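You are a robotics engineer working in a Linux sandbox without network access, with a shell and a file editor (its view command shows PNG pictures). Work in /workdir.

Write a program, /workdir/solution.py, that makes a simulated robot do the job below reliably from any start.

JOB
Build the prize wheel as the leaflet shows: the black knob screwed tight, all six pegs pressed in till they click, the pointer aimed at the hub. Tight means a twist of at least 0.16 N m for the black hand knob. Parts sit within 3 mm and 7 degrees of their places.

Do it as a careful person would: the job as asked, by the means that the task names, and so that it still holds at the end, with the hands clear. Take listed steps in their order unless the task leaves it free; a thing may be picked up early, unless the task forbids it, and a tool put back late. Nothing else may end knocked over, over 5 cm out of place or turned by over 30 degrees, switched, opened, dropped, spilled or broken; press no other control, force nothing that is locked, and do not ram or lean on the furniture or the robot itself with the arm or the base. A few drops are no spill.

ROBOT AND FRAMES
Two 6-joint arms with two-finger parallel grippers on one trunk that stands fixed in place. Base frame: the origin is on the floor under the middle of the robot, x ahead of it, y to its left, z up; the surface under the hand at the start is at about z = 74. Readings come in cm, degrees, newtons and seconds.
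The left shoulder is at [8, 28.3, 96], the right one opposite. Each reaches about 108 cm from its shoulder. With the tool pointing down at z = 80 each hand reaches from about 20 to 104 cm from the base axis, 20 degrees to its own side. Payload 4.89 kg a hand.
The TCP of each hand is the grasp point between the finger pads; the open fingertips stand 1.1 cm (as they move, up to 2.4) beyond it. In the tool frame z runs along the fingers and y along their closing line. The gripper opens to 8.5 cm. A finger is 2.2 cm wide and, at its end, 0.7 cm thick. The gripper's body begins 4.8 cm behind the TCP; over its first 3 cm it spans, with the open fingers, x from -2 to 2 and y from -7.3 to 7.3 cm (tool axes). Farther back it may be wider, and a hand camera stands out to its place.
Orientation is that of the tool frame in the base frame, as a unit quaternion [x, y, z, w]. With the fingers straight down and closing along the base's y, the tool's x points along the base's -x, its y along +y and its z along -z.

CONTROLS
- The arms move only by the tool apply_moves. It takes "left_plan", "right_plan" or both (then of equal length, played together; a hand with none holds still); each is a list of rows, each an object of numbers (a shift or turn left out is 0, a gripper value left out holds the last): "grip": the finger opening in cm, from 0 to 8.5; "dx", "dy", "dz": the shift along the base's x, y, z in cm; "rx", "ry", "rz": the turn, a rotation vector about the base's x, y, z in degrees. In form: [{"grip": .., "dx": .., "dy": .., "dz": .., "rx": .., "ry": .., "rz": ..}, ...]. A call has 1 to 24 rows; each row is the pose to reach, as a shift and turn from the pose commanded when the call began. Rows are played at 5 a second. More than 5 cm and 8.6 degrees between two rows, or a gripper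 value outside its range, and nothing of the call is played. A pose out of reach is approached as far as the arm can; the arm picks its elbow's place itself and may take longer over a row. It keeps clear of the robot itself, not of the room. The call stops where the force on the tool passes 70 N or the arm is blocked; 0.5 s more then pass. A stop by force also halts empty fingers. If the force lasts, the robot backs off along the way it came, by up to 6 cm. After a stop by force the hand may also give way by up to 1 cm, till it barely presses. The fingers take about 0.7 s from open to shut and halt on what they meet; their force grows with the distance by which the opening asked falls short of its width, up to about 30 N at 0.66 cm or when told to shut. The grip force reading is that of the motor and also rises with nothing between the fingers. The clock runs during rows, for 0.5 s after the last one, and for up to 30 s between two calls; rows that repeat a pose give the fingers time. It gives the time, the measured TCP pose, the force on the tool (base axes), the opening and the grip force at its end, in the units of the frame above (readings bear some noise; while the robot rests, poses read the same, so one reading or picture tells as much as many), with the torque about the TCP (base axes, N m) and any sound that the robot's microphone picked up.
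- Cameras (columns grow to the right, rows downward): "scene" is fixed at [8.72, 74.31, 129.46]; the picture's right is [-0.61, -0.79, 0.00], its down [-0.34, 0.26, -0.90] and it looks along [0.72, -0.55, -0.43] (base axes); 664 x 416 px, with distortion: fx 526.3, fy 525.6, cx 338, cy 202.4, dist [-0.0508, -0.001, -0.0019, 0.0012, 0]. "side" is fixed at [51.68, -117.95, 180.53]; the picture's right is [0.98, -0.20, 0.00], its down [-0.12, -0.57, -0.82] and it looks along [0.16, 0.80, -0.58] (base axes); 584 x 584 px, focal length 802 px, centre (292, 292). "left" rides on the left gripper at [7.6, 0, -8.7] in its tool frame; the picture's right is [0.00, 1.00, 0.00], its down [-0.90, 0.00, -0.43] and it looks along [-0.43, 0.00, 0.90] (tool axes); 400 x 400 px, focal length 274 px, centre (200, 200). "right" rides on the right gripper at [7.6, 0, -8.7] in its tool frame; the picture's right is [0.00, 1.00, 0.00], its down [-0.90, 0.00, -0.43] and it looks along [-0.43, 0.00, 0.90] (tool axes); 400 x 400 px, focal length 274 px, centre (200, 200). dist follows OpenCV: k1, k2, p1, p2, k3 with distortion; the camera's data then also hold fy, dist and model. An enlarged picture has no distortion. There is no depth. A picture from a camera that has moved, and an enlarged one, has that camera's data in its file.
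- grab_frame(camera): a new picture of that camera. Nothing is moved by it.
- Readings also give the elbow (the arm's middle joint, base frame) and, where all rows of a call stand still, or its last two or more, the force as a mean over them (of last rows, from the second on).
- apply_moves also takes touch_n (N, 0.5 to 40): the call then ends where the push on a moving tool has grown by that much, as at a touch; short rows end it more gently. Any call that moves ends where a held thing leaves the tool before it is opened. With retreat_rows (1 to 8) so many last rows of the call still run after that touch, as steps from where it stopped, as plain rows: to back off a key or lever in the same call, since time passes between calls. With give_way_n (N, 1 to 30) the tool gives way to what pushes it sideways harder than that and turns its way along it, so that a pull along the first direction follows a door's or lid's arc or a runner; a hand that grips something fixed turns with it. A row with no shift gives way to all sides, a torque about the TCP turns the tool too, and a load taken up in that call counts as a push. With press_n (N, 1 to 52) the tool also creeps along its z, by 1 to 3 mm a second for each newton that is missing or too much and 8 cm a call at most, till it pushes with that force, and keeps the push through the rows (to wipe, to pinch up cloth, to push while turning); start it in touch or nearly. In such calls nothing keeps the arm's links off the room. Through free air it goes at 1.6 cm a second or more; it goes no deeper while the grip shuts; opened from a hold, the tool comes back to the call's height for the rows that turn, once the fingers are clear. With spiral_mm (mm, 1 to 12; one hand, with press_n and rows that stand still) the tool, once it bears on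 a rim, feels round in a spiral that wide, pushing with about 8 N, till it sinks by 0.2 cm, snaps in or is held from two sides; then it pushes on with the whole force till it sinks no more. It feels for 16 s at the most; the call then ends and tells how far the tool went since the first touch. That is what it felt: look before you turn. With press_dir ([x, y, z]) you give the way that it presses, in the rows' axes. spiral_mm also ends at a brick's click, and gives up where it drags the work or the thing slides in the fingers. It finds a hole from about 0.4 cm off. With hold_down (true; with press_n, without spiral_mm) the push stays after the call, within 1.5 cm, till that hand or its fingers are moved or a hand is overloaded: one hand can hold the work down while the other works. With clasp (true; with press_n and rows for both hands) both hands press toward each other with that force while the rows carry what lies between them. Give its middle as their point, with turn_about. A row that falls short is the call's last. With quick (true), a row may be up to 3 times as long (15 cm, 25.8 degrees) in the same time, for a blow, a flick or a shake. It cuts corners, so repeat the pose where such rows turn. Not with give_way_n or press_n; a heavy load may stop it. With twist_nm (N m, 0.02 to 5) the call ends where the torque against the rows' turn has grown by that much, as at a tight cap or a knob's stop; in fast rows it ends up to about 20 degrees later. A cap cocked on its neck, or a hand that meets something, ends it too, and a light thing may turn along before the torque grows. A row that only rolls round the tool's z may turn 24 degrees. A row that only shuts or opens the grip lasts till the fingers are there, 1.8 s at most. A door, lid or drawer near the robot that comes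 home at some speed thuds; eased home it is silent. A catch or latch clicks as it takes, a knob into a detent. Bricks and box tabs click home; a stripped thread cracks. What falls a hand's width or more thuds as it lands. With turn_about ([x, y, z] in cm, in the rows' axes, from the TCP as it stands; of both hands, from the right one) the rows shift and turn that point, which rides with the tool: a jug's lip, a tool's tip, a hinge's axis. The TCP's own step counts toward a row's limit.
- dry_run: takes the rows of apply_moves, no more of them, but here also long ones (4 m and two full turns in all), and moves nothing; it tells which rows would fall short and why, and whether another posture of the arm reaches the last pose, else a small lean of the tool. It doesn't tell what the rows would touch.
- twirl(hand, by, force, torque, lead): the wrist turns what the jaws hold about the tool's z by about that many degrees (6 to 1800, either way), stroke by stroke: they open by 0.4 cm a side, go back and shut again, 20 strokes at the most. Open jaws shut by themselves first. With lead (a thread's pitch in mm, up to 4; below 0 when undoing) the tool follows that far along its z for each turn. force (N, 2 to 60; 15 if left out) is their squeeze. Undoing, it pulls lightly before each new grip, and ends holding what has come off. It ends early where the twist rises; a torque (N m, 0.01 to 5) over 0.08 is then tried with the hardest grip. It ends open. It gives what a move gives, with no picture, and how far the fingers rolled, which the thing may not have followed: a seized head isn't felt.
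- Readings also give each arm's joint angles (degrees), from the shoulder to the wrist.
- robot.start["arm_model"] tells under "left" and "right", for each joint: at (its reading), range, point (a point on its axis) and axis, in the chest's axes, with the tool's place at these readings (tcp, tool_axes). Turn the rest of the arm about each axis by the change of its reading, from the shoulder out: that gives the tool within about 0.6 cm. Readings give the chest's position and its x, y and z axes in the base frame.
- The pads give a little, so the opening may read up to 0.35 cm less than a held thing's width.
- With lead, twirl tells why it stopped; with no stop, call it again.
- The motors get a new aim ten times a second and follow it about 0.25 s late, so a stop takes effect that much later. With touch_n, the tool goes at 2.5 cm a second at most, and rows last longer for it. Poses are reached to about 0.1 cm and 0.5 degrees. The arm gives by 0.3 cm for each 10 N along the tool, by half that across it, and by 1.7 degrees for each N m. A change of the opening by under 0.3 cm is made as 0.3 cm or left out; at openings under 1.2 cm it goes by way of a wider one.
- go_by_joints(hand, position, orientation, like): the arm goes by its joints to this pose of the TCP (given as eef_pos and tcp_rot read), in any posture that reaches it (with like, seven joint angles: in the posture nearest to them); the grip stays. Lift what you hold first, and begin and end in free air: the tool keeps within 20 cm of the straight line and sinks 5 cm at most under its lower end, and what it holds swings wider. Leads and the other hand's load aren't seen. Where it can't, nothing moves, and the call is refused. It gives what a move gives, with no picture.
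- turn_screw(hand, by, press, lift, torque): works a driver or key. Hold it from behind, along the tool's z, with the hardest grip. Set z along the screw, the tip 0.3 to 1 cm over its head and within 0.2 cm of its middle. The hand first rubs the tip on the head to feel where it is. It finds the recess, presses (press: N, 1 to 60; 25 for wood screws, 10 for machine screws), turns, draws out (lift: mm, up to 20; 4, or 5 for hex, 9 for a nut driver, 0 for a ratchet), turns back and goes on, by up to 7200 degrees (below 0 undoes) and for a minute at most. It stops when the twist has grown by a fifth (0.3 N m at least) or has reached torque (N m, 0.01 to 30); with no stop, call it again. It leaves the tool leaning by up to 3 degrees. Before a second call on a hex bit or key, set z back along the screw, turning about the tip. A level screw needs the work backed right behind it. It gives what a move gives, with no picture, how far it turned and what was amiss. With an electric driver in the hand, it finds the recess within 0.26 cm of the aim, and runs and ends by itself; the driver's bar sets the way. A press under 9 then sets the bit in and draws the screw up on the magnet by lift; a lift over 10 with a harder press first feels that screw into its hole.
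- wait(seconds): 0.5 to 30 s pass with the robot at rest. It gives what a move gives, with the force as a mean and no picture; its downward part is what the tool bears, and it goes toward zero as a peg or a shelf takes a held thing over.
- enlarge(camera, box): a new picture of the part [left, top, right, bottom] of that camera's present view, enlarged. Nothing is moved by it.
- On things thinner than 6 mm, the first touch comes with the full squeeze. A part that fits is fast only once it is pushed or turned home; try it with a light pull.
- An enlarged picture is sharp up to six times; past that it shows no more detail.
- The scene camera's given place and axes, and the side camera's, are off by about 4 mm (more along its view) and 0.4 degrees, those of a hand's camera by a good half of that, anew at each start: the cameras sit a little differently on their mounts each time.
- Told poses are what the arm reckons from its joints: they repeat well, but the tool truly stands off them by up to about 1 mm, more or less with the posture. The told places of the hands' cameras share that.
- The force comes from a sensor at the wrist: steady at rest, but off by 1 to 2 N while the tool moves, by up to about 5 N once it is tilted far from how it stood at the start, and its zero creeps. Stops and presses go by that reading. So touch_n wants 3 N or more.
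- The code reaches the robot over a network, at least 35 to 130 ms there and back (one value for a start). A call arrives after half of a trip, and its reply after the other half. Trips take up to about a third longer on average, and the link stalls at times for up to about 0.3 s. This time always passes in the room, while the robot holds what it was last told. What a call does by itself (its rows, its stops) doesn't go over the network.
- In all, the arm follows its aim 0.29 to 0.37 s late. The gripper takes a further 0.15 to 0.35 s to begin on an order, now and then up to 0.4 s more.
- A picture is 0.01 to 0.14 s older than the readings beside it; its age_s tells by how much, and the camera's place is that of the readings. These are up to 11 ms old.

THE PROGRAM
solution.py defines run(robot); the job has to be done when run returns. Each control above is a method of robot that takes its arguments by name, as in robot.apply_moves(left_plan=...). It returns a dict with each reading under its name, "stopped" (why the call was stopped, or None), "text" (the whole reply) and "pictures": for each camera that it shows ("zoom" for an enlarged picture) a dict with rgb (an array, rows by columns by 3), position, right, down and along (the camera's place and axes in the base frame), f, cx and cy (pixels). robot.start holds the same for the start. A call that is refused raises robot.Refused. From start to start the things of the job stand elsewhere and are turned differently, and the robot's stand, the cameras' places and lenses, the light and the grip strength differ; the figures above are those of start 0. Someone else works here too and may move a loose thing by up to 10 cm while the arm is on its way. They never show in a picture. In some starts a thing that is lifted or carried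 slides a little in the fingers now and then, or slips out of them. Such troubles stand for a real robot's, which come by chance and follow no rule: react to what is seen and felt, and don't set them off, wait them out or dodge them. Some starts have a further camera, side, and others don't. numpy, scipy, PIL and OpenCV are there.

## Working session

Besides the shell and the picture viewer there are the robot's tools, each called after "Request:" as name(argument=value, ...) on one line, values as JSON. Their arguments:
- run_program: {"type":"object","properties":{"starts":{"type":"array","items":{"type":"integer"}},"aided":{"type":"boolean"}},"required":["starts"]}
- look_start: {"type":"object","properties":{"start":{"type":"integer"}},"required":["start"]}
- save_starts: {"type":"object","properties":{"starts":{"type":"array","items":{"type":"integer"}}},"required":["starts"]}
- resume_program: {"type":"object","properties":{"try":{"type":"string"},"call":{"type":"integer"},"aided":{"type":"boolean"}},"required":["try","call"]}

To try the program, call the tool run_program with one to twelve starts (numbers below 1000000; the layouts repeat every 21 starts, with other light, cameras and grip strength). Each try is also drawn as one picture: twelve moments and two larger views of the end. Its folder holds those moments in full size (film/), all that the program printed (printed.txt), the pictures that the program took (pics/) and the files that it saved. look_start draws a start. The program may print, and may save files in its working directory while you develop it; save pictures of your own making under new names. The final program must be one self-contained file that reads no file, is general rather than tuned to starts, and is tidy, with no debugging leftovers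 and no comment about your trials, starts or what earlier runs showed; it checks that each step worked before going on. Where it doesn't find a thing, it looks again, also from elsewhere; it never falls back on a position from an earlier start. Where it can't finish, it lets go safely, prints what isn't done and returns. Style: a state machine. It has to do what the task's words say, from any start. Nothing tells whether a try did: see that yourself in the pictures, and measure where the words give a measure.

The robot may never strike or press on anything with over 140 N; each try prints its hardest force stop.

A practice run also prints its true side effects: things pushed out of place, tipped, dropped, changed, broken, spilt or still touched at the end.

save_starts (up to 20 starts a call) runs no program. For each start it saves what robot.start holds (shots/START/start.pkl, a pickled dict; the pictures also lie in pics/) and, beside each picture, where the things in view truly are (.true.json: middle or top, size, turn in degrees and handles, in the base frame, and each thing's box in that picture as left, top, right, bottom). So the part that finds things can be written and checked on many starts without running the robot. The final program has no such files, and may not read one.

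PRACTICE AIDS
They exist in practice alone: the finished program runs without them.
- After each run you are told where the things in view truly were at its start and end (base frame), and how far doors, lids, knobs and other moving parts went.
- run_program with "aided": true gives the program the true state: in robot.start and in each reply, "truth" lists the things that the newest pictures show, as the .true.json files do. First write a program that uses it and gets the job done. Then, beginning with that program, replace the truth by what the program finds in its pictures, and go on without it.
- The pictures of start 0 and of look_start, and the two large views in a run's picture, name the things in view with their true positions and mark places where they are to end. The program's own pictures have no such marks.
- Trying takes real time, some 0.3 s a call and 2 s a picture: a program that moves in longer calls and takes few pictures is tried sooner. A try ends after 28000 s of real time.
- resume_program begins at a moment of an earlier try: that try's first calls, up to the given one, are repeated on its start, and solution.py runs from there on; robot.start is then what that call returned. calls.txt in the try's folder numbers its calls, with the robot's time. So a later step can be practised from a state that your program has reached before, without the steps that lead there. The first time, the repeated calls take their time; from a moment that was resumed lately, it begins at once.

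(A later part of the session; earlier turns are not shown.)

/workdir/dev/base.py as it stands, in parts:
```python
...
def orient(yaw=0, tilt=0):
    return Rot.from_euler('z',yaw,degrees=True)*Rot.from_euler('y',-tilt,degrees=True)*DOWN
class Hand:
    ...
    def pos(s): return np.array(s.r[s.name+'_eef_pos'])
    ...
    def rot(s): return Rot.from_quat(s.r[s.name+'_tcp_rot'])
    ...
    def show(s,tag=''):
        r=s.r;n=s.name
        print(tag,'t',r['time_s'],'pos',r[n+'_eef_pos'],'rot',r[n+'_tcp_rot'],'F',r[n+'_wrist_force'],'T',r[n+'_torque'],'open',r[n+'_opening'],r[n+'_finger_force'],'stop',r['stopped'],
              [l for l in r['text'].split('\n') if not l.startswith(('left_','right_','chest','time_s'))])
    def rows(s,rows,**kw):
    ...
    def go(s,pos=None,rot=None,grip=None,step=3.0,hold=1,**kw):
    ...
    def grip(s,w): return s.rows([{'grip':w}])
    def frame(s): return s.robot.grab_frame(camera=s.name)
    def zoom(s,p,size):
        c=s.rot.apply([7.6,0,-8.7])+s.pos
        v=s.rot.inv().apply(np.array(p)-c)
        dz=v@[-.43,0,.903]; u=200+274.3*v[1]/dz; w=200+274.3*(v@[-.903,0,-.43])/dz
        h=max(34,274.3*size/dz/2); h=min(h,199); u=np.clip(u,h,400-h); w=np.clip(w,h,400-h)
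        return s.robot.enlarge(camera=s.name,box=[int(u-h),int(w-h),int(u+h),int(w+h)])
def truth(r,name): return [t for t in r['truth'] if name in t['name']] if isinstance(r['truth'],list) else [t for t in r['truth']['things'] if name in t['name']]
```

```bash
cd /workdir; cut -c1-175 runs/003_start0/printed.txt | head -75; ls runs/003_start0/pics
```

```text
<class 'list'> [{'name': 'walnut wheel base', 'centre': [86.4, 18.4, 77.6], 'size': [23.8, 20.0, 7.2], 'yaw': -108.0, 'tilt': 0, 'foot_top_z': [74.0, 81.2]}, {'name': 'white b
time_s: 2.5
left_eef_pos: [69.95, 24.99, 84.97]
left_tcp_rot: [0.0, 1.0, 0.0, -0.001]
left_wrist_force: [-0.1, -0.3, 0.6]
left_torque: [0.06, -0.02, 0.02]
left_opening: 8.52
left_finger_force: 0.0
left_joint angles: [3.2, 32.5, 0.0, 92.8, 125.2, 90.0, 3.2]
left_elbow: [28.81, 40.0, 131.78]
right_eef_pos: [67.11, -18.49, 103.72]
right_tcp_rot: [0.0, 1.0, 0.0, 0.0]
right_wrist_force: [0.2, 0.3, -0.3]
right_torque: [-0.04, 0.03, 0.0]
right_opening: 8.52
right_finger_force: 0.1
right_joint angles: [9.2, 21.6, 0.0, 79.6, 101.2, 90.0, 9.2]
right_elbow: [21.3, -38.8, 135.48]
left joints allow a turn about the tool's z of: [170.0, -170.0]
chest position: [-0.01, -0.01, 96.0]
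chest axes: [[1.0, -0.0001, 0.0], [0.0001, 1.0, 0.0], [0.0, 0.0, 1.0]] ['stopped', 'text', 'time_s', 'left_eef_pos', 'left_tcp_rot', 'left_wrist_force', 'left_torque', 'left_o
grip t 3.4 pos [69.94, 25.01, 84.99] rot [0.0, 1.0, 0.0, 0.0] F [0.2, 0.0, 0.6] T [-0.01, 0.04, 0.03] open 8.52 0.1 stop None ["left joints allow a turn about the tool's z of:
near t 4.9 pos [70.06, 25.0, 77.19] rot [0.0, 1.0, 0.0, -0.001] F [-0.3, -0.6, 0.6] T [0.09, -0.02, 0.03] open 8.52 0.1 stop None ["left joints allow a turn about the tool's z
touch t 9.7 pos [69.99, 25.01, 75.04] rot [0.0, 1.0, 0.0, -0.001] F [0.0, -0.6, 0.8] T [0.08, 0.0, 0.02] open 8.52 0.3 stop stopped in row 20 (left hand): the force on the too
wait t 10.8 pos [69.99, 25.01, 75.04] rot [0.0, 1.0, 0.0, -0.001] F [-0.1, -0.4, 0.4] T [0.06, -0.01, 0.01] open 8.52 0.3 stop None []
up .5 t 11.9 pos [70.03, 25.02, 75.56] rot [0.0, 1.0, 0.0, 0.0] F [0.0, -0.3, -0.4] T [0.04, -0.01, 0.0] open 8.52 0.0 stop None ["left joints allow a turn about the tool's z 
grip t 14.2 pos [69.93, 24.97, 78.18] rot [0.0, 1.0, 0.0, -0.001] F [0.0, -0.5, -0.8] T [0.06, 0.0, -0.01] open 7.05 0.0 stop None ["left joints allow a turn about the tool's 
near t 15.3 pos [69.97, 24.97, 77.19] rot [0.0, 1.0, 0.0, 0.0] F [-0.2, -0.2, 0.3] T [0.04, -0.02, 0.0] open 7.05 0.0 stop None ["left joints allow a turn about the tool's z o
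touch t 19.2 pos [70.1, 25.02, 75.57] rot [0.0, 1.0, 0.0, -0.001] F [0.0, -0.8, 0.9] T [0.11, 0.02, 0.03] open 7.05 0.8 stop stopped in row 17 (left hand): the force on the to
wait t 20.2 pos [70.1, 25.02, 75.57] rot [0.0, 1.0, 0.0, -0.001] F [0.3, -0.3, 0.5] T [0.05, 0.04, 0.02] open 7.05 0.3 stop None []
up .5 t 21.3 pos [70.05, 24.99, 76.06] rot [0.0, 1.0, 0.0, -0.001] F [-0.1, -0.1, -0.3] T [0.0, -0.02, -0.01] open 7.05 0.0 stop None ["left joints allow a turn about the tool
grip t 23.7 pos [69.94, 25.04, 78.15] rot [0.0, 1.0, 0.0, -0.001] F [-0.1, -0.2, -0.3] T [0.02, -0.01, -0.01] open 5.52 0.0 stop None ["left joints allow a turn about the tool
near t 24.8 pos [69.99, 25.0, 77.23] rot [0.0, 1.0, 0.0, -0.001] F [-0.2, -0.5, 0.3] T [0.07, -0.02, 0.01] open 5.52 0.1 stop None ["left joints allow a turn about the tool's 
touch t 28.1 pos [70.08, 24.96, 75.96] rot [0.0, 1.0, 0.0, -0.001] F [-0.5, -0.7, 0.6] T [0.1, -0.07, 0.01] open 5.52 0.1 stop stopped in row 14 (left hand): the force on the 
wait t 29.1 pos [70.08, 24.97, 75.96] rot [0.0, 1.0, 0.0, -0.001] F [0.2, -0.6, 0.1] T [0.08, 0.01, 0.01] open 5.52 0.2 stop None []
up .5 t 30.2 pos [70.06, 24.97, 76.45] rot [0.0, 1.0, 0.0, -0.001] F [0.2, -0.5, -0.5] T [0.07, 0.01, -0.01] open 5.52 0.1 stop None ["left joints allow a turn about the tool'
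grip t 32.5 pos [69.96, 25.02, 78.18] rot [0.0, 1.0, 0.0, -0.001] F [0.0, -0.2, -0.2] T [0.01, 0.02, -0.01] open 4.05 0.1 stop None ["left joints allow a turn about the tool's
near t 33.6 pos [70.06, 24.97, 77.26] rot [0.0, 1.0, 0.0, -0.001] F [0.0, -0.3, 0.5] T [0.05, 0.01, 0.01] open 4.05 0.1 stop None ["left joints allow a turn about the tool's z
touch t 36.4 pos [70.05, 24.97, 76.19] rot [0.0, 1.0, 0.0, -0.001] F [-0.2, -0.2, 0.5] T [0.06, 0.0, 0.02] open 4.05 0.0 stop stopped in row 11 (left hand): the force on the t
wait t 37.4 pos [70.06, 24.96, 76.19] rot [0.0, 1.0, 0.0, -0.001] F [-0.1, -0.4, 0.3] T [0.06, -0.01, 0.02] open 4.05 0.0 stop None []
up .5 t 38.5 pos [70.04, 24.94, 76.72] rot [0.0, 1.0, 0.0, -0.001] F [0.0, -0.3, 0.1] T [0.04, -0.01, 0.01] open 4.05 0.1 stop None ["left joints allow a turn about the tool's
grip t 41.1 pos [69.93, 25.02, 78.17] rot [0.0, 1.0, 0.0, -0.001] F [0.5, -0.5, -0.4] T [0.05, 0.09, 0.0] open 2.52 0.0 stop None ["left joints allow a turn about the tool's z
near t 42.1 pos [70.01, 24.99, 77.22] rot [0.0, 1.0, 0.0, -0.001] F [-0.2, -0.5, 0.4] T [0.07, -0.02, 0.0] open 2.52 0.0 stop None ["left joints allow a turn about the tool's 
touch t 44.9 pos [70.04, 25.0, 76.35] rot [0.0, 1.0, 0.0, -0.001] F [-0.2, -0.5, 0.5] T [0.07, 0.0, 0.01] open 2.52 0.1 stop stopped in row 11 (left hand): the force on the to
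wait t 45.9 pos [70.04, 25.0, 76.35] rot [0.0, 1.0, 0.0, -0.001] F [0.1, -0.6, 0.4] T [0.08, 0.02, 0.01] open 2.52 0.0 stop None []
up .5 t 47.0 pos [70.0, 25.0, 76.83] rot [0.0, 1.0, 0.0, -0.001] F [-0.1, 0.1, -0.5] T [-0.01, -0.01, -0.02] open 2.52 0.1 stop None ["left joints allow a turn about the tool'
grip t 49.4 pos [70.04, 24.99, 78.22] rot [0.0, 1.0, 0.0, -0.001] F [0.3, -0.3, -0.1] T [0.04, 0.05, 0.01] open 1.32 0.1 stop None ["left joints allow a turn about the tool's 
near t 50.4 pos [70.07, 24.99, 77.19] rot [0.0, 1.0, 0.0, -0.001] F [-0.4, -0.2, 0.6] T [0.02, -0.06, 0.0] open 1.32 0.1 stop None ["left joints allow a turn about the tool's 
touch t 53.0 pos [70.04, 25.0, 76.39] rot [0.0, 1.0, 0.0, -0.001] F [0.3, -0.2, 0.8] T [0.04, 0.05, 0.01] open 1.32 0.1 stop stopped in row 10 (left hand): the force on the to
wait t 54.1 pos [70.04, 25.0, 76.39] rot [0.0, 1.0, 0.0, -0.001] F [0.1, -0.4, 0.5] T [0.07, 0.02, 0.01] open 1.32 0.0 stop None []
up .5 t 55.2 pos [70.05, 24.99, 76.9] rot [0.0, 1.0, 0.0, -0.001] F [0.1, -0.4, -0.2] T [0.06, 0.02, 0.0] open 1.32 0.0 stop None ["left joints allow a turn about the tool's z
grip t 57.5 pos [69.93, 24.95, 78.19] rot [0.0, 1.0, 0.0, -0.001] F [-0.3, -0.2, -0.5] T [0.01, -0.05, 0.0] open 0.0 21.9 stop None ["left joints allow a turn about the tool's
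near t 58.6 pos [70.02, 25.05, 77.16] rot [0.0, 1.0, 0.0, -0.001] F [0.0, -0.6, 0.0] T [0.09, 0.01, 0.03] open 0.0 21.8 stop None ["left joints allow a turn about the tool's z
touch t 61.2 pos [69.98, 25.01, 76.34] rot [0.0, 1.0, 0.0, -0.001] F [0.1, -0.1, 0.5] T [0.0, 0.02, 0.03] open 0.0 21.3 stop stopped in row 10 (left hand): the force on the to
wait t 62.3 pos [69.98, 25.01, 76.34] rot [0.0, 1.0, 0.0, -0.001] F [-0.2, 0.1, 0.6] T [-0.02, -0.03, 0.03] open 0.0 22.1 stop None []
up .5 t 63.4 pos [70.02, 25.03, 76.87] rot [0.0, 1.0, 0.0, -0.001] F [0.4, -0.3, -0.4] T [0.03, 0.06, 0.0] open 0.0 21.6 stop None ["left joints allow a turn about the tool's 
16.29049324989319
taken ['stopped', 'text', 'taken', 'truth', 'pictures']
left hand would fall short: row 1 (row 1: joint 3 at its end (1 is at the shoulder); short by 10.5 cm and 0.0 degrees; no clear posture reaches the last pose from here) ['stop
left hand would fall short: row 2, 3 (row 2: joint 6 at its end (1 is at the shoulder); short by 0.1 cm and 8.0 degrees; another posture of the arm reaches the last pose) ['st
000_left.json
000_left.png
000_right.json
000_right.png
000_scene.json
000_scene.png
000_side.json
000_side.png
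054_left.json
054_left.png
```

```bash
cd /workdir; python3 - <<'E'
s=open('dev/base.py').read()
s=s.replace("""if not l.startswith(('left_','right_','chest','time_s'))])""","""if not l.startswith(('left_','right_','chest','time_s','left joints','right joints','stopped in'))])""").replace("'stop',r['stopped'],","'stop',(r['stopped'] or '')[:110],")
s+='''
def tip(w): return float(np.interp(w,[0,1.3,2.5,4,5.5,7,8.5],[2.35,2.39,2.35,2.2,1.96,1.58,1.06]))
'''
open('dev/base.py','w').write(s)
E
cat dev/base.py > solution.py; cat >> solution.py <<'E'
def run(robot):
    L=Hand(robot,'left'); R=Hand(robot,'right')
    T=lambda n:[np.array(t['centre']) for t in truth(robot.start,n)]
    def views(H,p,size,h,yaws=(0,60,-60)):
        for y in yaws:
            H.go([p[0],p[1],max(H.pos[2],p[2]+h)],orient(y)); H.go([p[0],p[1],p[2]+h],orient(y))
            r=H.zoom(p,size); print('view',H.name,p,y,H.pos,H.rot.as_quat())
    views(L,T('disc')[0],7,4); L.frame()
    views(L,T('knob')[0],6,4.5)
    L.go([70,30,90],orient(0))
    w=T('rainbow')[0]
    L.go(w+[-5,0,14]); L.frame(); L.zoom(w,22)
    views(L,w+[0,0,1],6,4)
    views(L,w+[-7.6,0,-0.4],4,4,(0,))
    L.go([80,35,92],orient(0))
    a=np.array([87,20.2,78.5])
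    L.go(a+[-5,-2,14]); L.frame(); L.zoom(a-[1,2,2],26)
    views(L,a,8,6.5)
    s=np.array([83.5,9.4,76.0])
    views(L,s,6,5,(0,-18,60))
    L.go([65,35,100],orient(0))
    R.go([70,-8,90]); R.frame()
    pg=np.array([71.2,-8,77.])
    views(R,pg,5,4.5)
    R.go([80,-6,88],orient(0)); R.frame()
    views(R,T('washer')[0],5,4)
    views(R,T('red pointer')[0],7,7)
    views(R,T('post')[0]+[0,0,.5],6,6)
    # take the post, look at it
    p=T('post')[0]
    R.go(p+[0,0,7],orient(0),grip=3.2); R.go([p[0],p[1],76.1+0.5+2.35],step=1); R.grip(0); R.show('post gripped')
    R.zoom(R.pos-[0,0,2],8)
    R.go(R.pos+[0,0,6],step=0.5); R.show('post lifted')
    R.go([70,8,88]); R.zoom(R.pos-[0,0,2.5],6); R.frame()
    L.go([70,30,84],orient(-90,60)); L.frame(); L.zoom(R.pos-[0,0,2],9); L.go([65,35,100],orient(0))
    R.go([p[0],p[1],85]); R.go([p[0],p[1],76.1+0.5+2.35],step=.3,touch_n=5); R.show('post back'); R.grip(3.2); R.go(R.pos+[0,0,6])
    p=np.array([71.2,-3.4,0])
    R.go([p[0],p[1],85],grip=2.6); R.go([p[0],p[1],76.1+0.3+2.39],step=1); R.grip(0); R.show('peg gripped')
    R.zoom(R.pos-[0,0,2],5)
    R.go(R.pos+[0,0,6],step=0.5); R.show('peg lifted')
    R.go([70,8,88]); R.zoom(R.pos-[0,0,2.2],4); R.frame()
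    L.go([70,30,84],orient(-90,60)); L.zoom(R.pos-[0,0,2],6)
    R.go(rot=orient(90)); L.zoom(R.pos-[0,0,2],6); R.go(rot=orient(0)); L.go([65,35,100],orient(0))
    R.go([p[0],p[1],83]); R.zoom([p[0],p[1],76.1],5); R.go([p[0],p[1],76.1+0.3+2.39],step=.3,touch_n=5); R.show('peg back'); R.grip(2.6); R.go(R.pos+[0,0,6])
E
```

```text
(no output)
```

Request:
run_program(starts=[0], aided=true)

```text
start 0: the program ran to its end; ended at 194 s after 133 calls; force stops 0; side effects: none; picture: runs/004_start0/film.png
truly, at the start (base frame, cm): walnut wheel base middle [86.4, 18.4, 77.6], turned -108.0 degrees; white bearing disc middle [66.5, 35.2, 74.4], turned 145.0 degrees; rainbow wheel middle [85.4, 54.4, 75.4], turned 4.0 degrees; thick brass washer middle [88.5, -11.5, 76.3], turned -90.0 degrees; square pointer post middle [88.5, -1.3, 77.3], turned -90.0 degrees; red pointer middle [88.1, -6.5, 76.6], turned 0.0 degrees; white wheel peg middle [71.2, -3.4, 76.2], turned -90.0 degrees; white wheel peg middle [75.8, -3.4, 76.2], turned -90.0 degrees; white wheel peg middle [71.2, -8.0, 76.2], turned -90.0 degrees; white wheel peg middle [75.8, -8.0, 76.2], turned -90.0 degrees; white wheel peg middle [71.2, -12.6, 76.2], turned -90.0 degrees; white wheel peg middle [75.8, -12.6, 76.2], turned -90.0 degrees; black hand knob middle [68.5, 12.1, 75.3], turned -141.0 degrees; gold ball finial middle [68.5, 67.0, 75.1], turned -90.0 degrees
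truly, at the end (base frame, cm): walnut wheel base middle [86.4, 18.4, 77.6], turned -108.0 degrees; white bearing disc middle [66.5, 35.2, 74.4], turned 145.0 degrees; rainbow wheel middle [85.4, 54.4, 75.4], turned 4.0 degrees; thick brass washer middle [88.5, -11.5, 76.3], turned -90.0 degrees; square pointer post middle [88.5, -1.2, 77.3], turned -90.0 degrees; red pointer middle [88.1, -6.5, 76.6], turned 0.0 degrees; white wheel peg middle [71.2, -3.4, 76.2], turned -89.0 degrees; white wheel peg middle [75.8, -3.4, 76.2], turned -90.0 degrees; white wheel peg middle [71.2, -8.0, 76.2], turned -90.0 degrees; white wheel peg middle [75.8, -8.0, 76.2], turned -90.0 degrees; white wheel peg middle [71.2, -12.6, 76.2], turned -90.0 degrees; white wheel peg middle [75.8, -12.6, 76.2], turned -90.0 degrees; black hand knob middle [68.5, 12.1, 75.3], turned -141.0 degrees; gold ball finial middle [68.5, 67.0, 75.1], turned -90.0 degrees; orange candy cup middle [77.5, 70.0, 75.7], turned -90.0 degrees; leaflet middle [114.2, 12.0, 87.3], turned -83.0 degrees
 2.999979e-03]
view left [83.5  9.4 76. ] -18 [83.49  9.32 80.98] [ 0.15693677  0.98760208 -0.00299879 -0.00199919]
view left [83.5  9.4 76. ] 60 [83.5   9.41 81.08] [-0.500011    0.86601905  0.          0.        ]
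view right [71.2 -8.  77. ] 0 [71.21 -8.02 81.51] [0. 1. 0. 0.]
view right [71.2 -8.  77. ] 60 [71.21 -8.02 81.52] [-0.50194203  0.86490011  0.00099988 -0.00099988]
view right [71.2 -8.  77. ] -60 [71.2  -7.95 81.53] [ 0.5000105   0.86601819 -0.00100002 -0.00100002]
view right [ 88.5 -11.5  76.3] 0 [ 88.52 -11.53  80.27] [-0.00199998  0.9999915  -0.00299997  0.00199998]
view right [ 88.5 -11.5  76.3] 60 [ 88.5  -11.51  80.32] [-0.50194228  0.86490054  0.00099989  0.        ]
view right [ 88.5 -11.5  76.3] -60 [ 88.46 -11.5   80.28] [ 0.5011935   0.86533408 -0.00100039  0.00100039]
view right [88.1 -6.5 76.6] 0 [88.16 -6.56 83.64] [-0.002      0.9999975  0.         0.001    ]
view right [88.1 -6.5 76.6] 60 [88.15 -6.54 83.56] [-0.50075719  0.8655803  -0.00299855  0.00199903]
view right [88.1 -6.5 76.6] -60 [88.11 -6.48 83.61] [0.49926018 0.86645154 0.00100052 0.        ]
view right [88.5 -1.3 77.8] 0 [88.34 -1.35 83.8 ] [0.00199999 0.9999955  0.00199999 0.001     ]
view right [88.5 -1.3 77.8] 60 [88.43 -1.38 83.77] [-0.50119074  0.86532932  0.00200076  0.00300114]
view right [88.5 -1.3 77.8] -60 [88.37 -1.38 83.78] [ 0.49807522  0.86713095  0.0020003  -0.00100015]
post gripped t 136.3 pos [88.58, -1.19, 79.01] rot [0.001, 1.0, -0.002, 0.0] F [0.2, -0.1, 0.2] T [0.0, 0.03, 0.01] open 2.01 30.0 stop  []
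post lifted t 139.4 pos [88.44, -1.33, 83.94] rot [0.001, 1.0, 0.0, 0.003] F [0.2, 0.0, -1.1] T [0.0, 0.03, -0.02] open 2.01 29.9 stop  ['right hand out of reach, approached as far as the arm can: row 11 (row 11: joint 3 at its end (1 is at the shoulder); short by 0.6 cm and 0.0 degrees)']
post back t 157.8 pos [88.58, -1.22, 79.01] rot [0.001, 1.0, 0.0, 0.003] F [0.3, -0.4, 1.1] T [0.01, 0.04, 0.01] open 2.01 29.9 stop  []
peg gripped t 166.2 pos [71.17, -3.4, 78.82] rot [0.001, 1.0, 0.001, 0.004] F [0.1, -0.2, -0.7] T [0.02, 0.02, 0.01] open 1.29 29.7 stop  []
peg lifted t 169.6 pos [71.15, -3.39, 84.77] rot [0.001, 1.0, 0.001, 0.004] F [0.3, 0.1, -0.6] T [-0.02, 0.03, -0.02] open 1.29 29.9 stop  []
peg back t 191.2 pos [71.17, -3.38, 78.81] rot [-0.005, 1.0, -0.002, -0.002] F [0.0, -0.3, 0.1] T [0.03, -0.05, 0.0] open 1.29 29.9 stop stopped in row 16 (right hand): the force on the tool changed by as much as was asked; the commanded pose now  []
```

```bash
cd /workdir; cat > dev/sheet.py <<'E'
import sys,glob,os,numpy as np,cv2
from PIL import Image
def sheet(fs,out,cols=4,size=400,gain=1.0):
    ims=[]
    for f in fs:
        im=np.array(Image.open(f).convert('RGB'))
        sc=size/max(im.shape[:2]); im=cv2.resize(im,(int(im.shape[1]*sc),int(im.shape[0]*sc)),interpolation=cv2.INTER_AREA if sc<1 else cv2.INTER_CUBIC)
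        if gain!=1: im=(255*(im/255.)**(1/gain)).astype(np.uint8)
        im=np.pad(im,((0,size-im.shape[0]),(0,size-im.shape[1]),(0,0)))
        cv2.putText(im,os.path.basename(f)[:-4],(3,14),0,.45,(255,255,0),1); ims.append(im)
    while len(ims)%cols: ims.append(np.zeros((size,size,3),np.uint8))
    Image.fromarray(np.vstack([np.hstack(ims[i:i+cols]) for i in range(0,len(ims),cols)])).save(out)
if __name__=='__main__':
    # sheet.py glob from to cols size gain
    fs=sorted(glob.glob(sys.argv[1])); a=sys.argv[2:]+[None]*5
    fs=fs[int(a[0] or 0):int(a[1] or 999)]
    sheet(fs,'/workdir/dev/a.png',int(a[2] or 4),int(a[3] or 400),float(a[4] or 1)); print(len(fs))
E
ls runs/004_start0/pics/*.png | wc -l; python3 dev/sheet.py 'runs/004_start0/pics/*.png' 4 24 5 340; cp dev/a.png dev/b.png; python3 dev/sheet.py 'runs/004_start0/pics/*.png' 24 60 5 340
```

```text
50
20
26
```

View /workdir/dev/b.png

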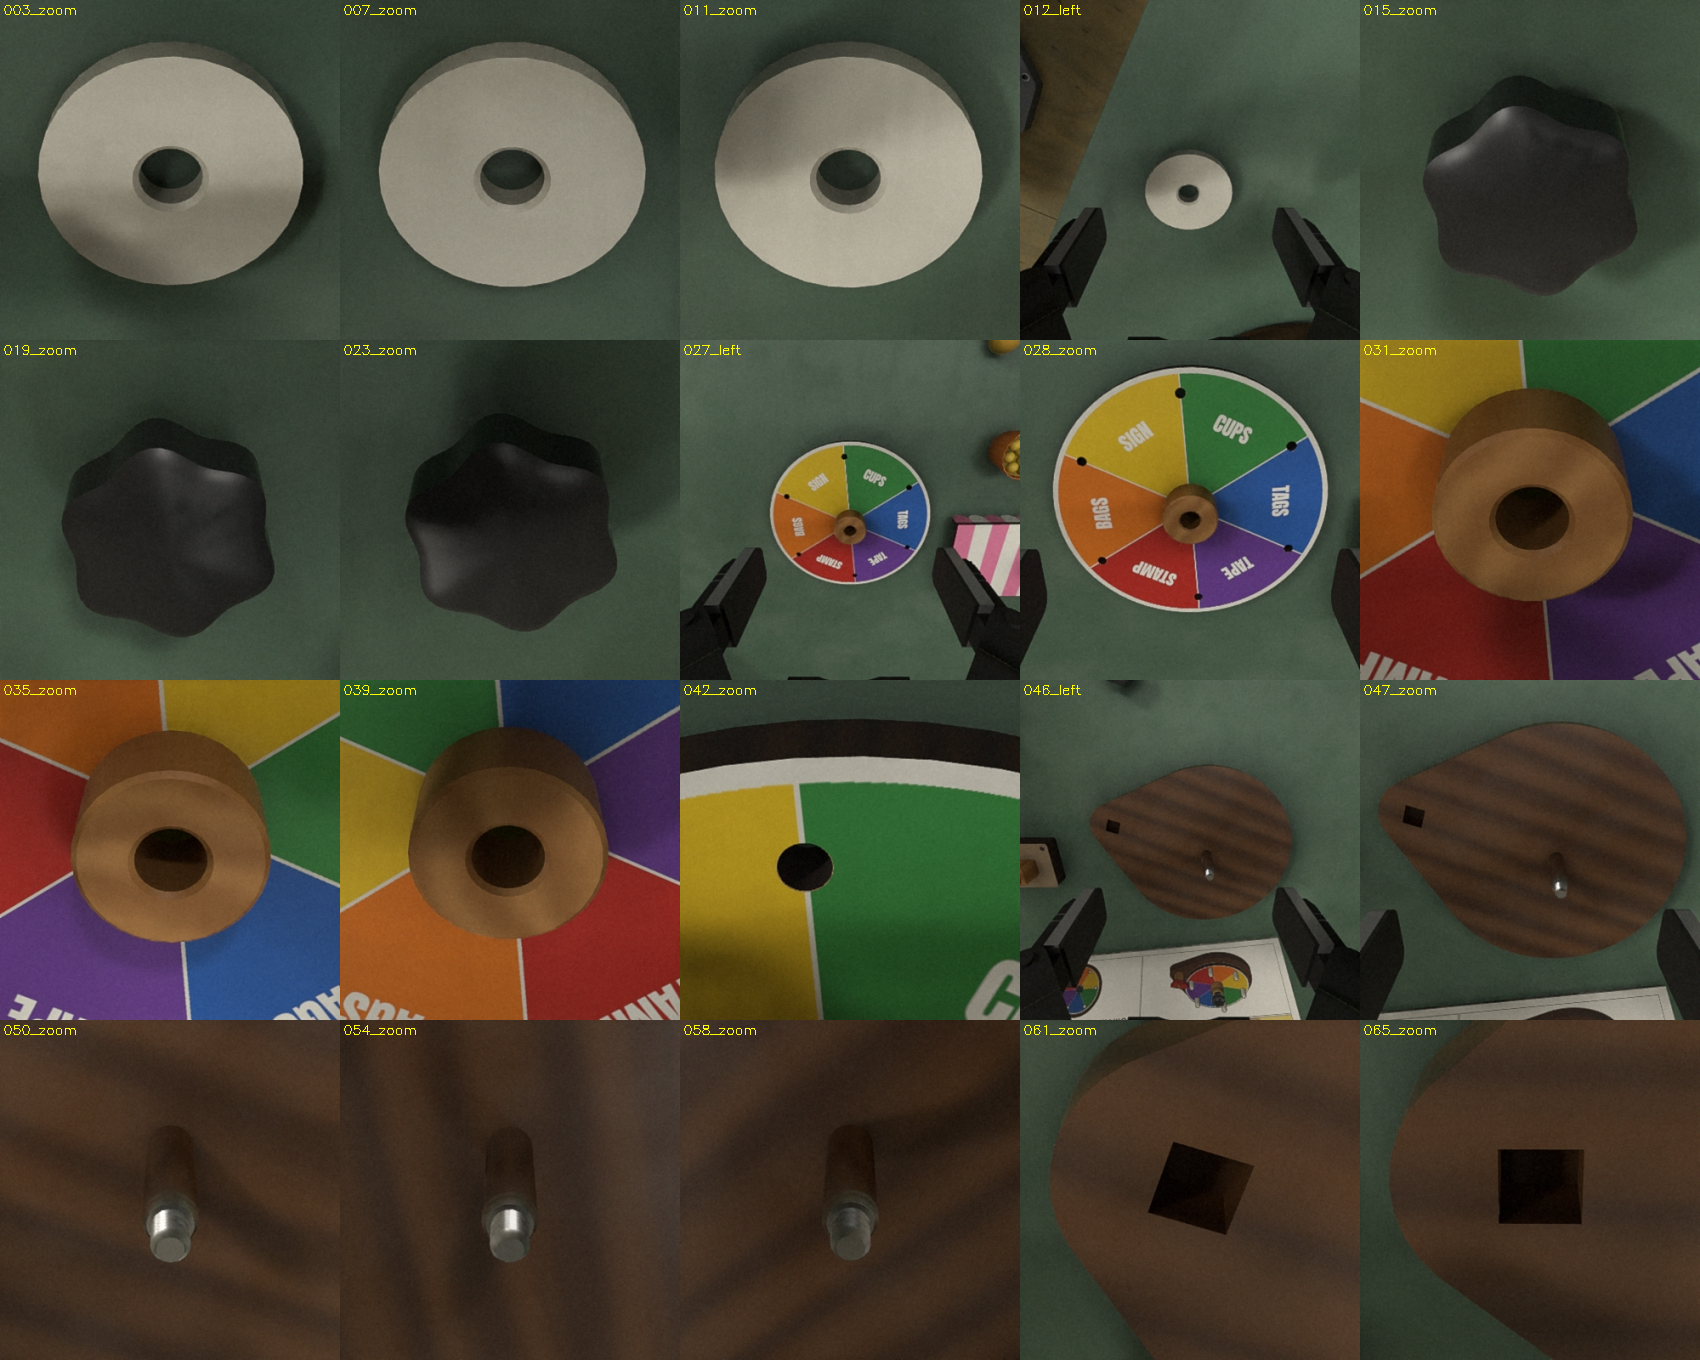

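View /workdir/dev/a.png

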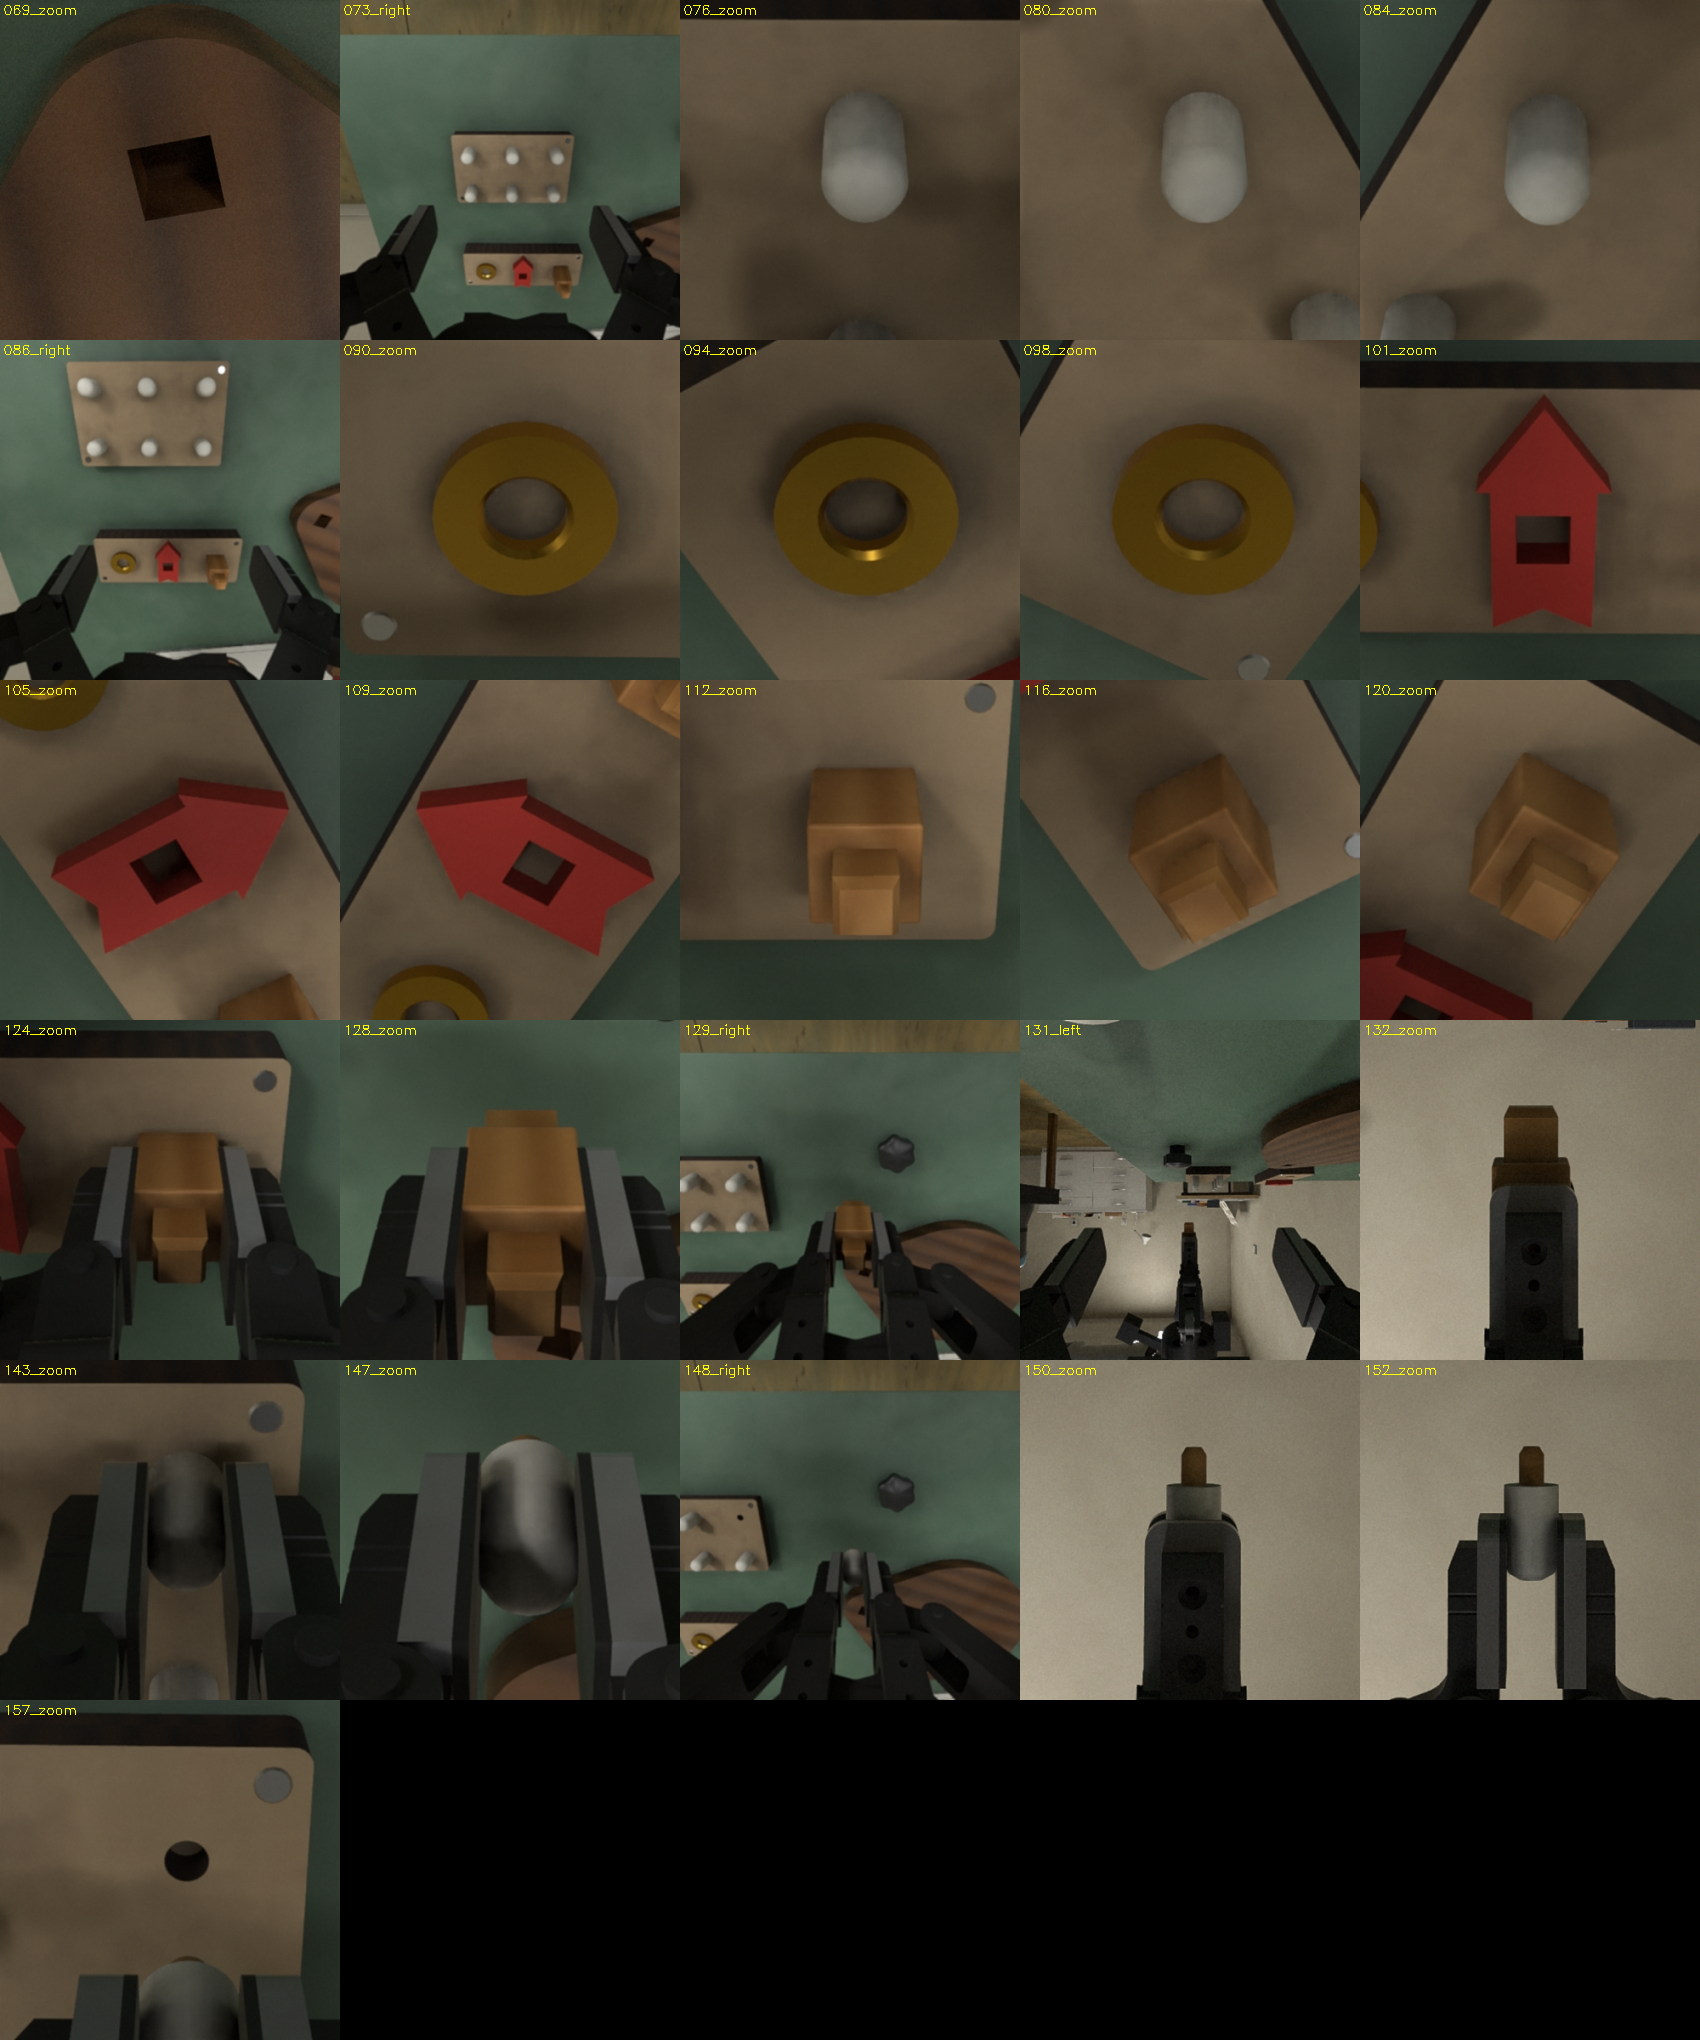

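```bash
cd /workdir; cat > dev/t1.py <<'E'
import pickle, json, numpy as np, glob
from scipy.spatial.transform import Rotation as Rot
np.set_printoptions(precision=3,suppress=True,linewidth=200)
for i in range(20):
    s=pickle.load(open(f'/workdir/shots/{i}/start.pkl','rb'))
    o=[]
    for h in ('left','right'):
        p=s['pictures'][h]; R=Rot.from_quat(s[h+'_tcp_rot'])
        im=p['rgb'].astype(float); g=(im[...,1]>im[...,0]*1.12)&(im[...,1]>35)
        g[300:]=0
        o+= [R.inv().apply(p['position']-s[h+'_eef_pos']).round(2), R.inv().apply(p['along']), p['f'], np.median(im[g],0)]
    print(i,*o)
E
python3 dev/t1.py; grep view runs/004_start0/printed.txt | head -6; for f in 003 007 011 015; do cat runs/004_start0/pics/${f}_zoom.json; echo; done
```

```text
0 [ 7.49 -0.06 -8.64] [-0.43  -0.001  0.903] 274.3 [70. 86. 70.] [ 7.59  0.01 -8.63] [-0.431 -0.     0.902] 274.3 [77. 94. 78.]
1 [ 7.44  0.01 -8.62] [-0.43   0.     0.903] 274.3 [ 86. 114. 105.] [ 7.6   0.01 -8.63] [-0.431 -0.     0.902] 274.3 [ 80. 105.  95.]
2 [ 7.67 -0.03 -8.64] [-0.431 -0.     0.903] 274.3 [ 92. 110.  93.] [ 7.58 -0.02 -8.67] [-0.43   0.001  0.903] 274.3 [ 85. 100.  83.]
3 [ 7.55 -0.07 -8.67] [-0.431 -0.002  0.903] 274.3 [60. 75. 65.] [ 7.55  0.02 -8.65] [-0.431 -0.001  0.902] 274.3 [66. 83. 70.]
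4 [ 7.56  0.06 -8.64] [-0.432  0.001  0.902] 274.3 [73. 90. 75.] [ 7.59 -0.02 -8.67] [-0.432  0.     0.902] 274.3 [73. 85. 69.]
5 [ 7.64  0.04 -8.65] [-0.43  -0.001  0.903] 274.3 [71. 92. 83.] [ 7.55 -0.01 -8.63] [-0.431 -0.002  0.902] 274.3 [ 97. 120. 108.]
6 [ 7.49  0.   -8.63] [-0.429  0.     0.903] 274.3 [ 85. 109.  99.] [ 7.58  0.05 -8.66] [-0.429  0.     0.903] 274.3 [ 80. 101.  87.]
7 [ 7.48  0.   -8.66] [-0.431 -0.     0.902] 274.3 [85. 98. 75.] [ 7.57  0.01 -8.64] [-0.431 -0.     0.902] 274.3 [81. 97. 75.]
8 [ 7.52  0.01 -8.63] [-0.431  0.     0.902] 274.3 [ 84. 106.  94.] [ 7.6  -0.01 -8.67] [-0.431  0.001  0.902] 274.3 [ 84. 101.  87.]
9 [ 7.51 -0.07 -8.63] [-0.429 -0.     0.903] 274.3 [72. 88. 75.] [ 7.58  0.04 -8.65] [-0.429  0.     0.903] 274.3 [81. 95. 78.]
10 [ 7.53 -0.07 -8.65] [-0.43   0.001  0.903] 274.3 [68. 85. 72.] [ 7.55  0.   -8.68] [-0.429  0.     0.903] 274.3 [67. 82. 69.]
11 [ 7.5  -0.05 -8.67] [-0.431  0.001  0.902] 274.3 [ 91. 109.  92.] [ 7.58  0.01 -8.65] [-0.43   0.001  0.903] 274.3 [56. 71. 60.]
12 [ 7.54 -0.08 -8.64] [-0.43  -0.001  0.903] 274.3 [69. 86. 73.] [ 7.57  0.03 -8.63] [-0.43   0.     0.903] 274.3 [60. 75. 61.]
13 [ 7.5  -0.04 -8.63] [-0.43   0.001  0.903] 274.3 [ 79. 100.  90.] [ 7.57  0.03 -8.67] [-0.429  0.     0.903] 274.3 [ 93. 116. 105.]
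14 [ 7.54 -0.08 -8.63] [-0.43   0.     0.903] 274.3 [ 94. 116.  97.] [ 7.56  0.   -8.65] [-0.43  -0.     0.903] 274.3 [73. 89. 72.]
15 [ 7.63  0.05 -8.63] [-0.43  -0.     0.903] 274.3 [101. 129. 108.] [ 7.55 -0.01 -8.67] [-0.428  0.001  0.904] 274.3 [ 82. 102.  86.]
16 [ 7.54  0.08 -8.65] [-0.43   0.     0.903] 274.3 [ 98. 117.  94.] [ 7.59 -0.04 -8.64] [-0.43   0.001  0.903] 274.3 [ 91. 109.  86.]
17 [ 7.67  0.04 -8.64] [-0.433 -0.     0.902] 274.3 [ 95. 121. 105.] [ 7.56  0.01 -8.65] [-0.432 -0.001  0.902] 274.3 [ 87. 113.  97.]
18 [ 7.53  0.09 -8.63] [-0.432  0.     0.902] 274.3 [76. 99. 88.] [ 7.57 -0.02 -8.65] [-0.431  0.     0.902] 274.3 [64. 85. 74.]
19 [ 7.54  0.08 -8.64] [-0.431 -0.001  0.903] 274.3 [ 91. 112.  99.] [ 7.63 -0.01 -8.63] [-0.431 -0.     0.902] 274.3 [75. 95. 85.]
view left [66.5 35.2 74.4] 0 [66.54 35.26 78.42] [0. 1. 0. 0.]
view left [66.5 35.2 74.4] 60 [66.51 35.23 78.45] [-0.5000105   0.86601819  0.00100002 -0.00100002]
view left [66.5 35.2 74.4] -60 [66.55 35.2  78.41] [ 0.49882768  0.86670061  0.         -0.00099965]
view left [68.5 12.1 75.3] 0 [68.49 12.13 79.77] [-0.001       0.999997    0.001       0.00199999]
view left [68.5 12.1 75.3] 60 [68.56 12.06 79.86] [-0.49882768  0.86670061  0.          0.00099965]
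view left [68.5 12.1 75.3] -60 [68.42 12.12 79.75] [ 0.50075794  0.86558159  0.00099952 -0.00299855]
{"position": [59.05, 35.17, 87.07], "right": [-0.0009, 1.0, -0.0013], "down": [0.9029, 0.0015, 0.4298], "along": [0.4298, -0.0008, -0.9029], "f": 837.4, "cx": 204.6, "cy": 123.7, "age_s": 0.101}
{"position": [62.82, 28.57, 87.05], "right": [-0.8661, 0.4999, 0.0012], "down": [0.4519, 0.7818, 0.4296], "along": [0.2139, 0.3726, -0.903], "f": 843.9, "cx": 203.1, "cy": 123.1, "age_s": 0.095}
{"position": [62.83, 41.64, 87.04], "right": [0.8643, 0.5029, -0.0005], "down": [0.4544, -0.7805, 0.4294], "along": [0.2155, -0.3713, -0.9031], "f": 843.9, "cx": 203.1, "cy": 123.1, "age_s": 0.097}
{"position": [60.96, 12.02, 88.38], "right": [-0.0016, 1.0, 0.0005], "down": [0.9008, 0.0013, 0.4342], "along": [0.4342, 0.0011, -0.9008], "f": 1015.7, "cx": 203.7, "cy": 122.2, "age_s": 0.109}
```

```bash
cd /workdir; python3 - <<'E'
import pickle,numpy as np,cv2
from PIL import Image
ims=[]
for i in range(6,20):
    s=pickle.load(open(f'shots/{i}/start.pkl','rb'))
    im=np.hstack([s['pictures'][h]['rgb'] for h in ('right','left')]); im=cv2.resize(im,(540,270),interpolation=cv2.INTER_AREA); cv2.putText(im,str(i),(5,25),0,1,(255,255,0),2); ims.append(im)
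ims.append(ims[0]*0)
Image.fromarray(np.vstack([np.hstack(ims[i:i+3]) for i in range(0,15,3)])).save('dev/b.png')
E
```

```text
(no output)
```

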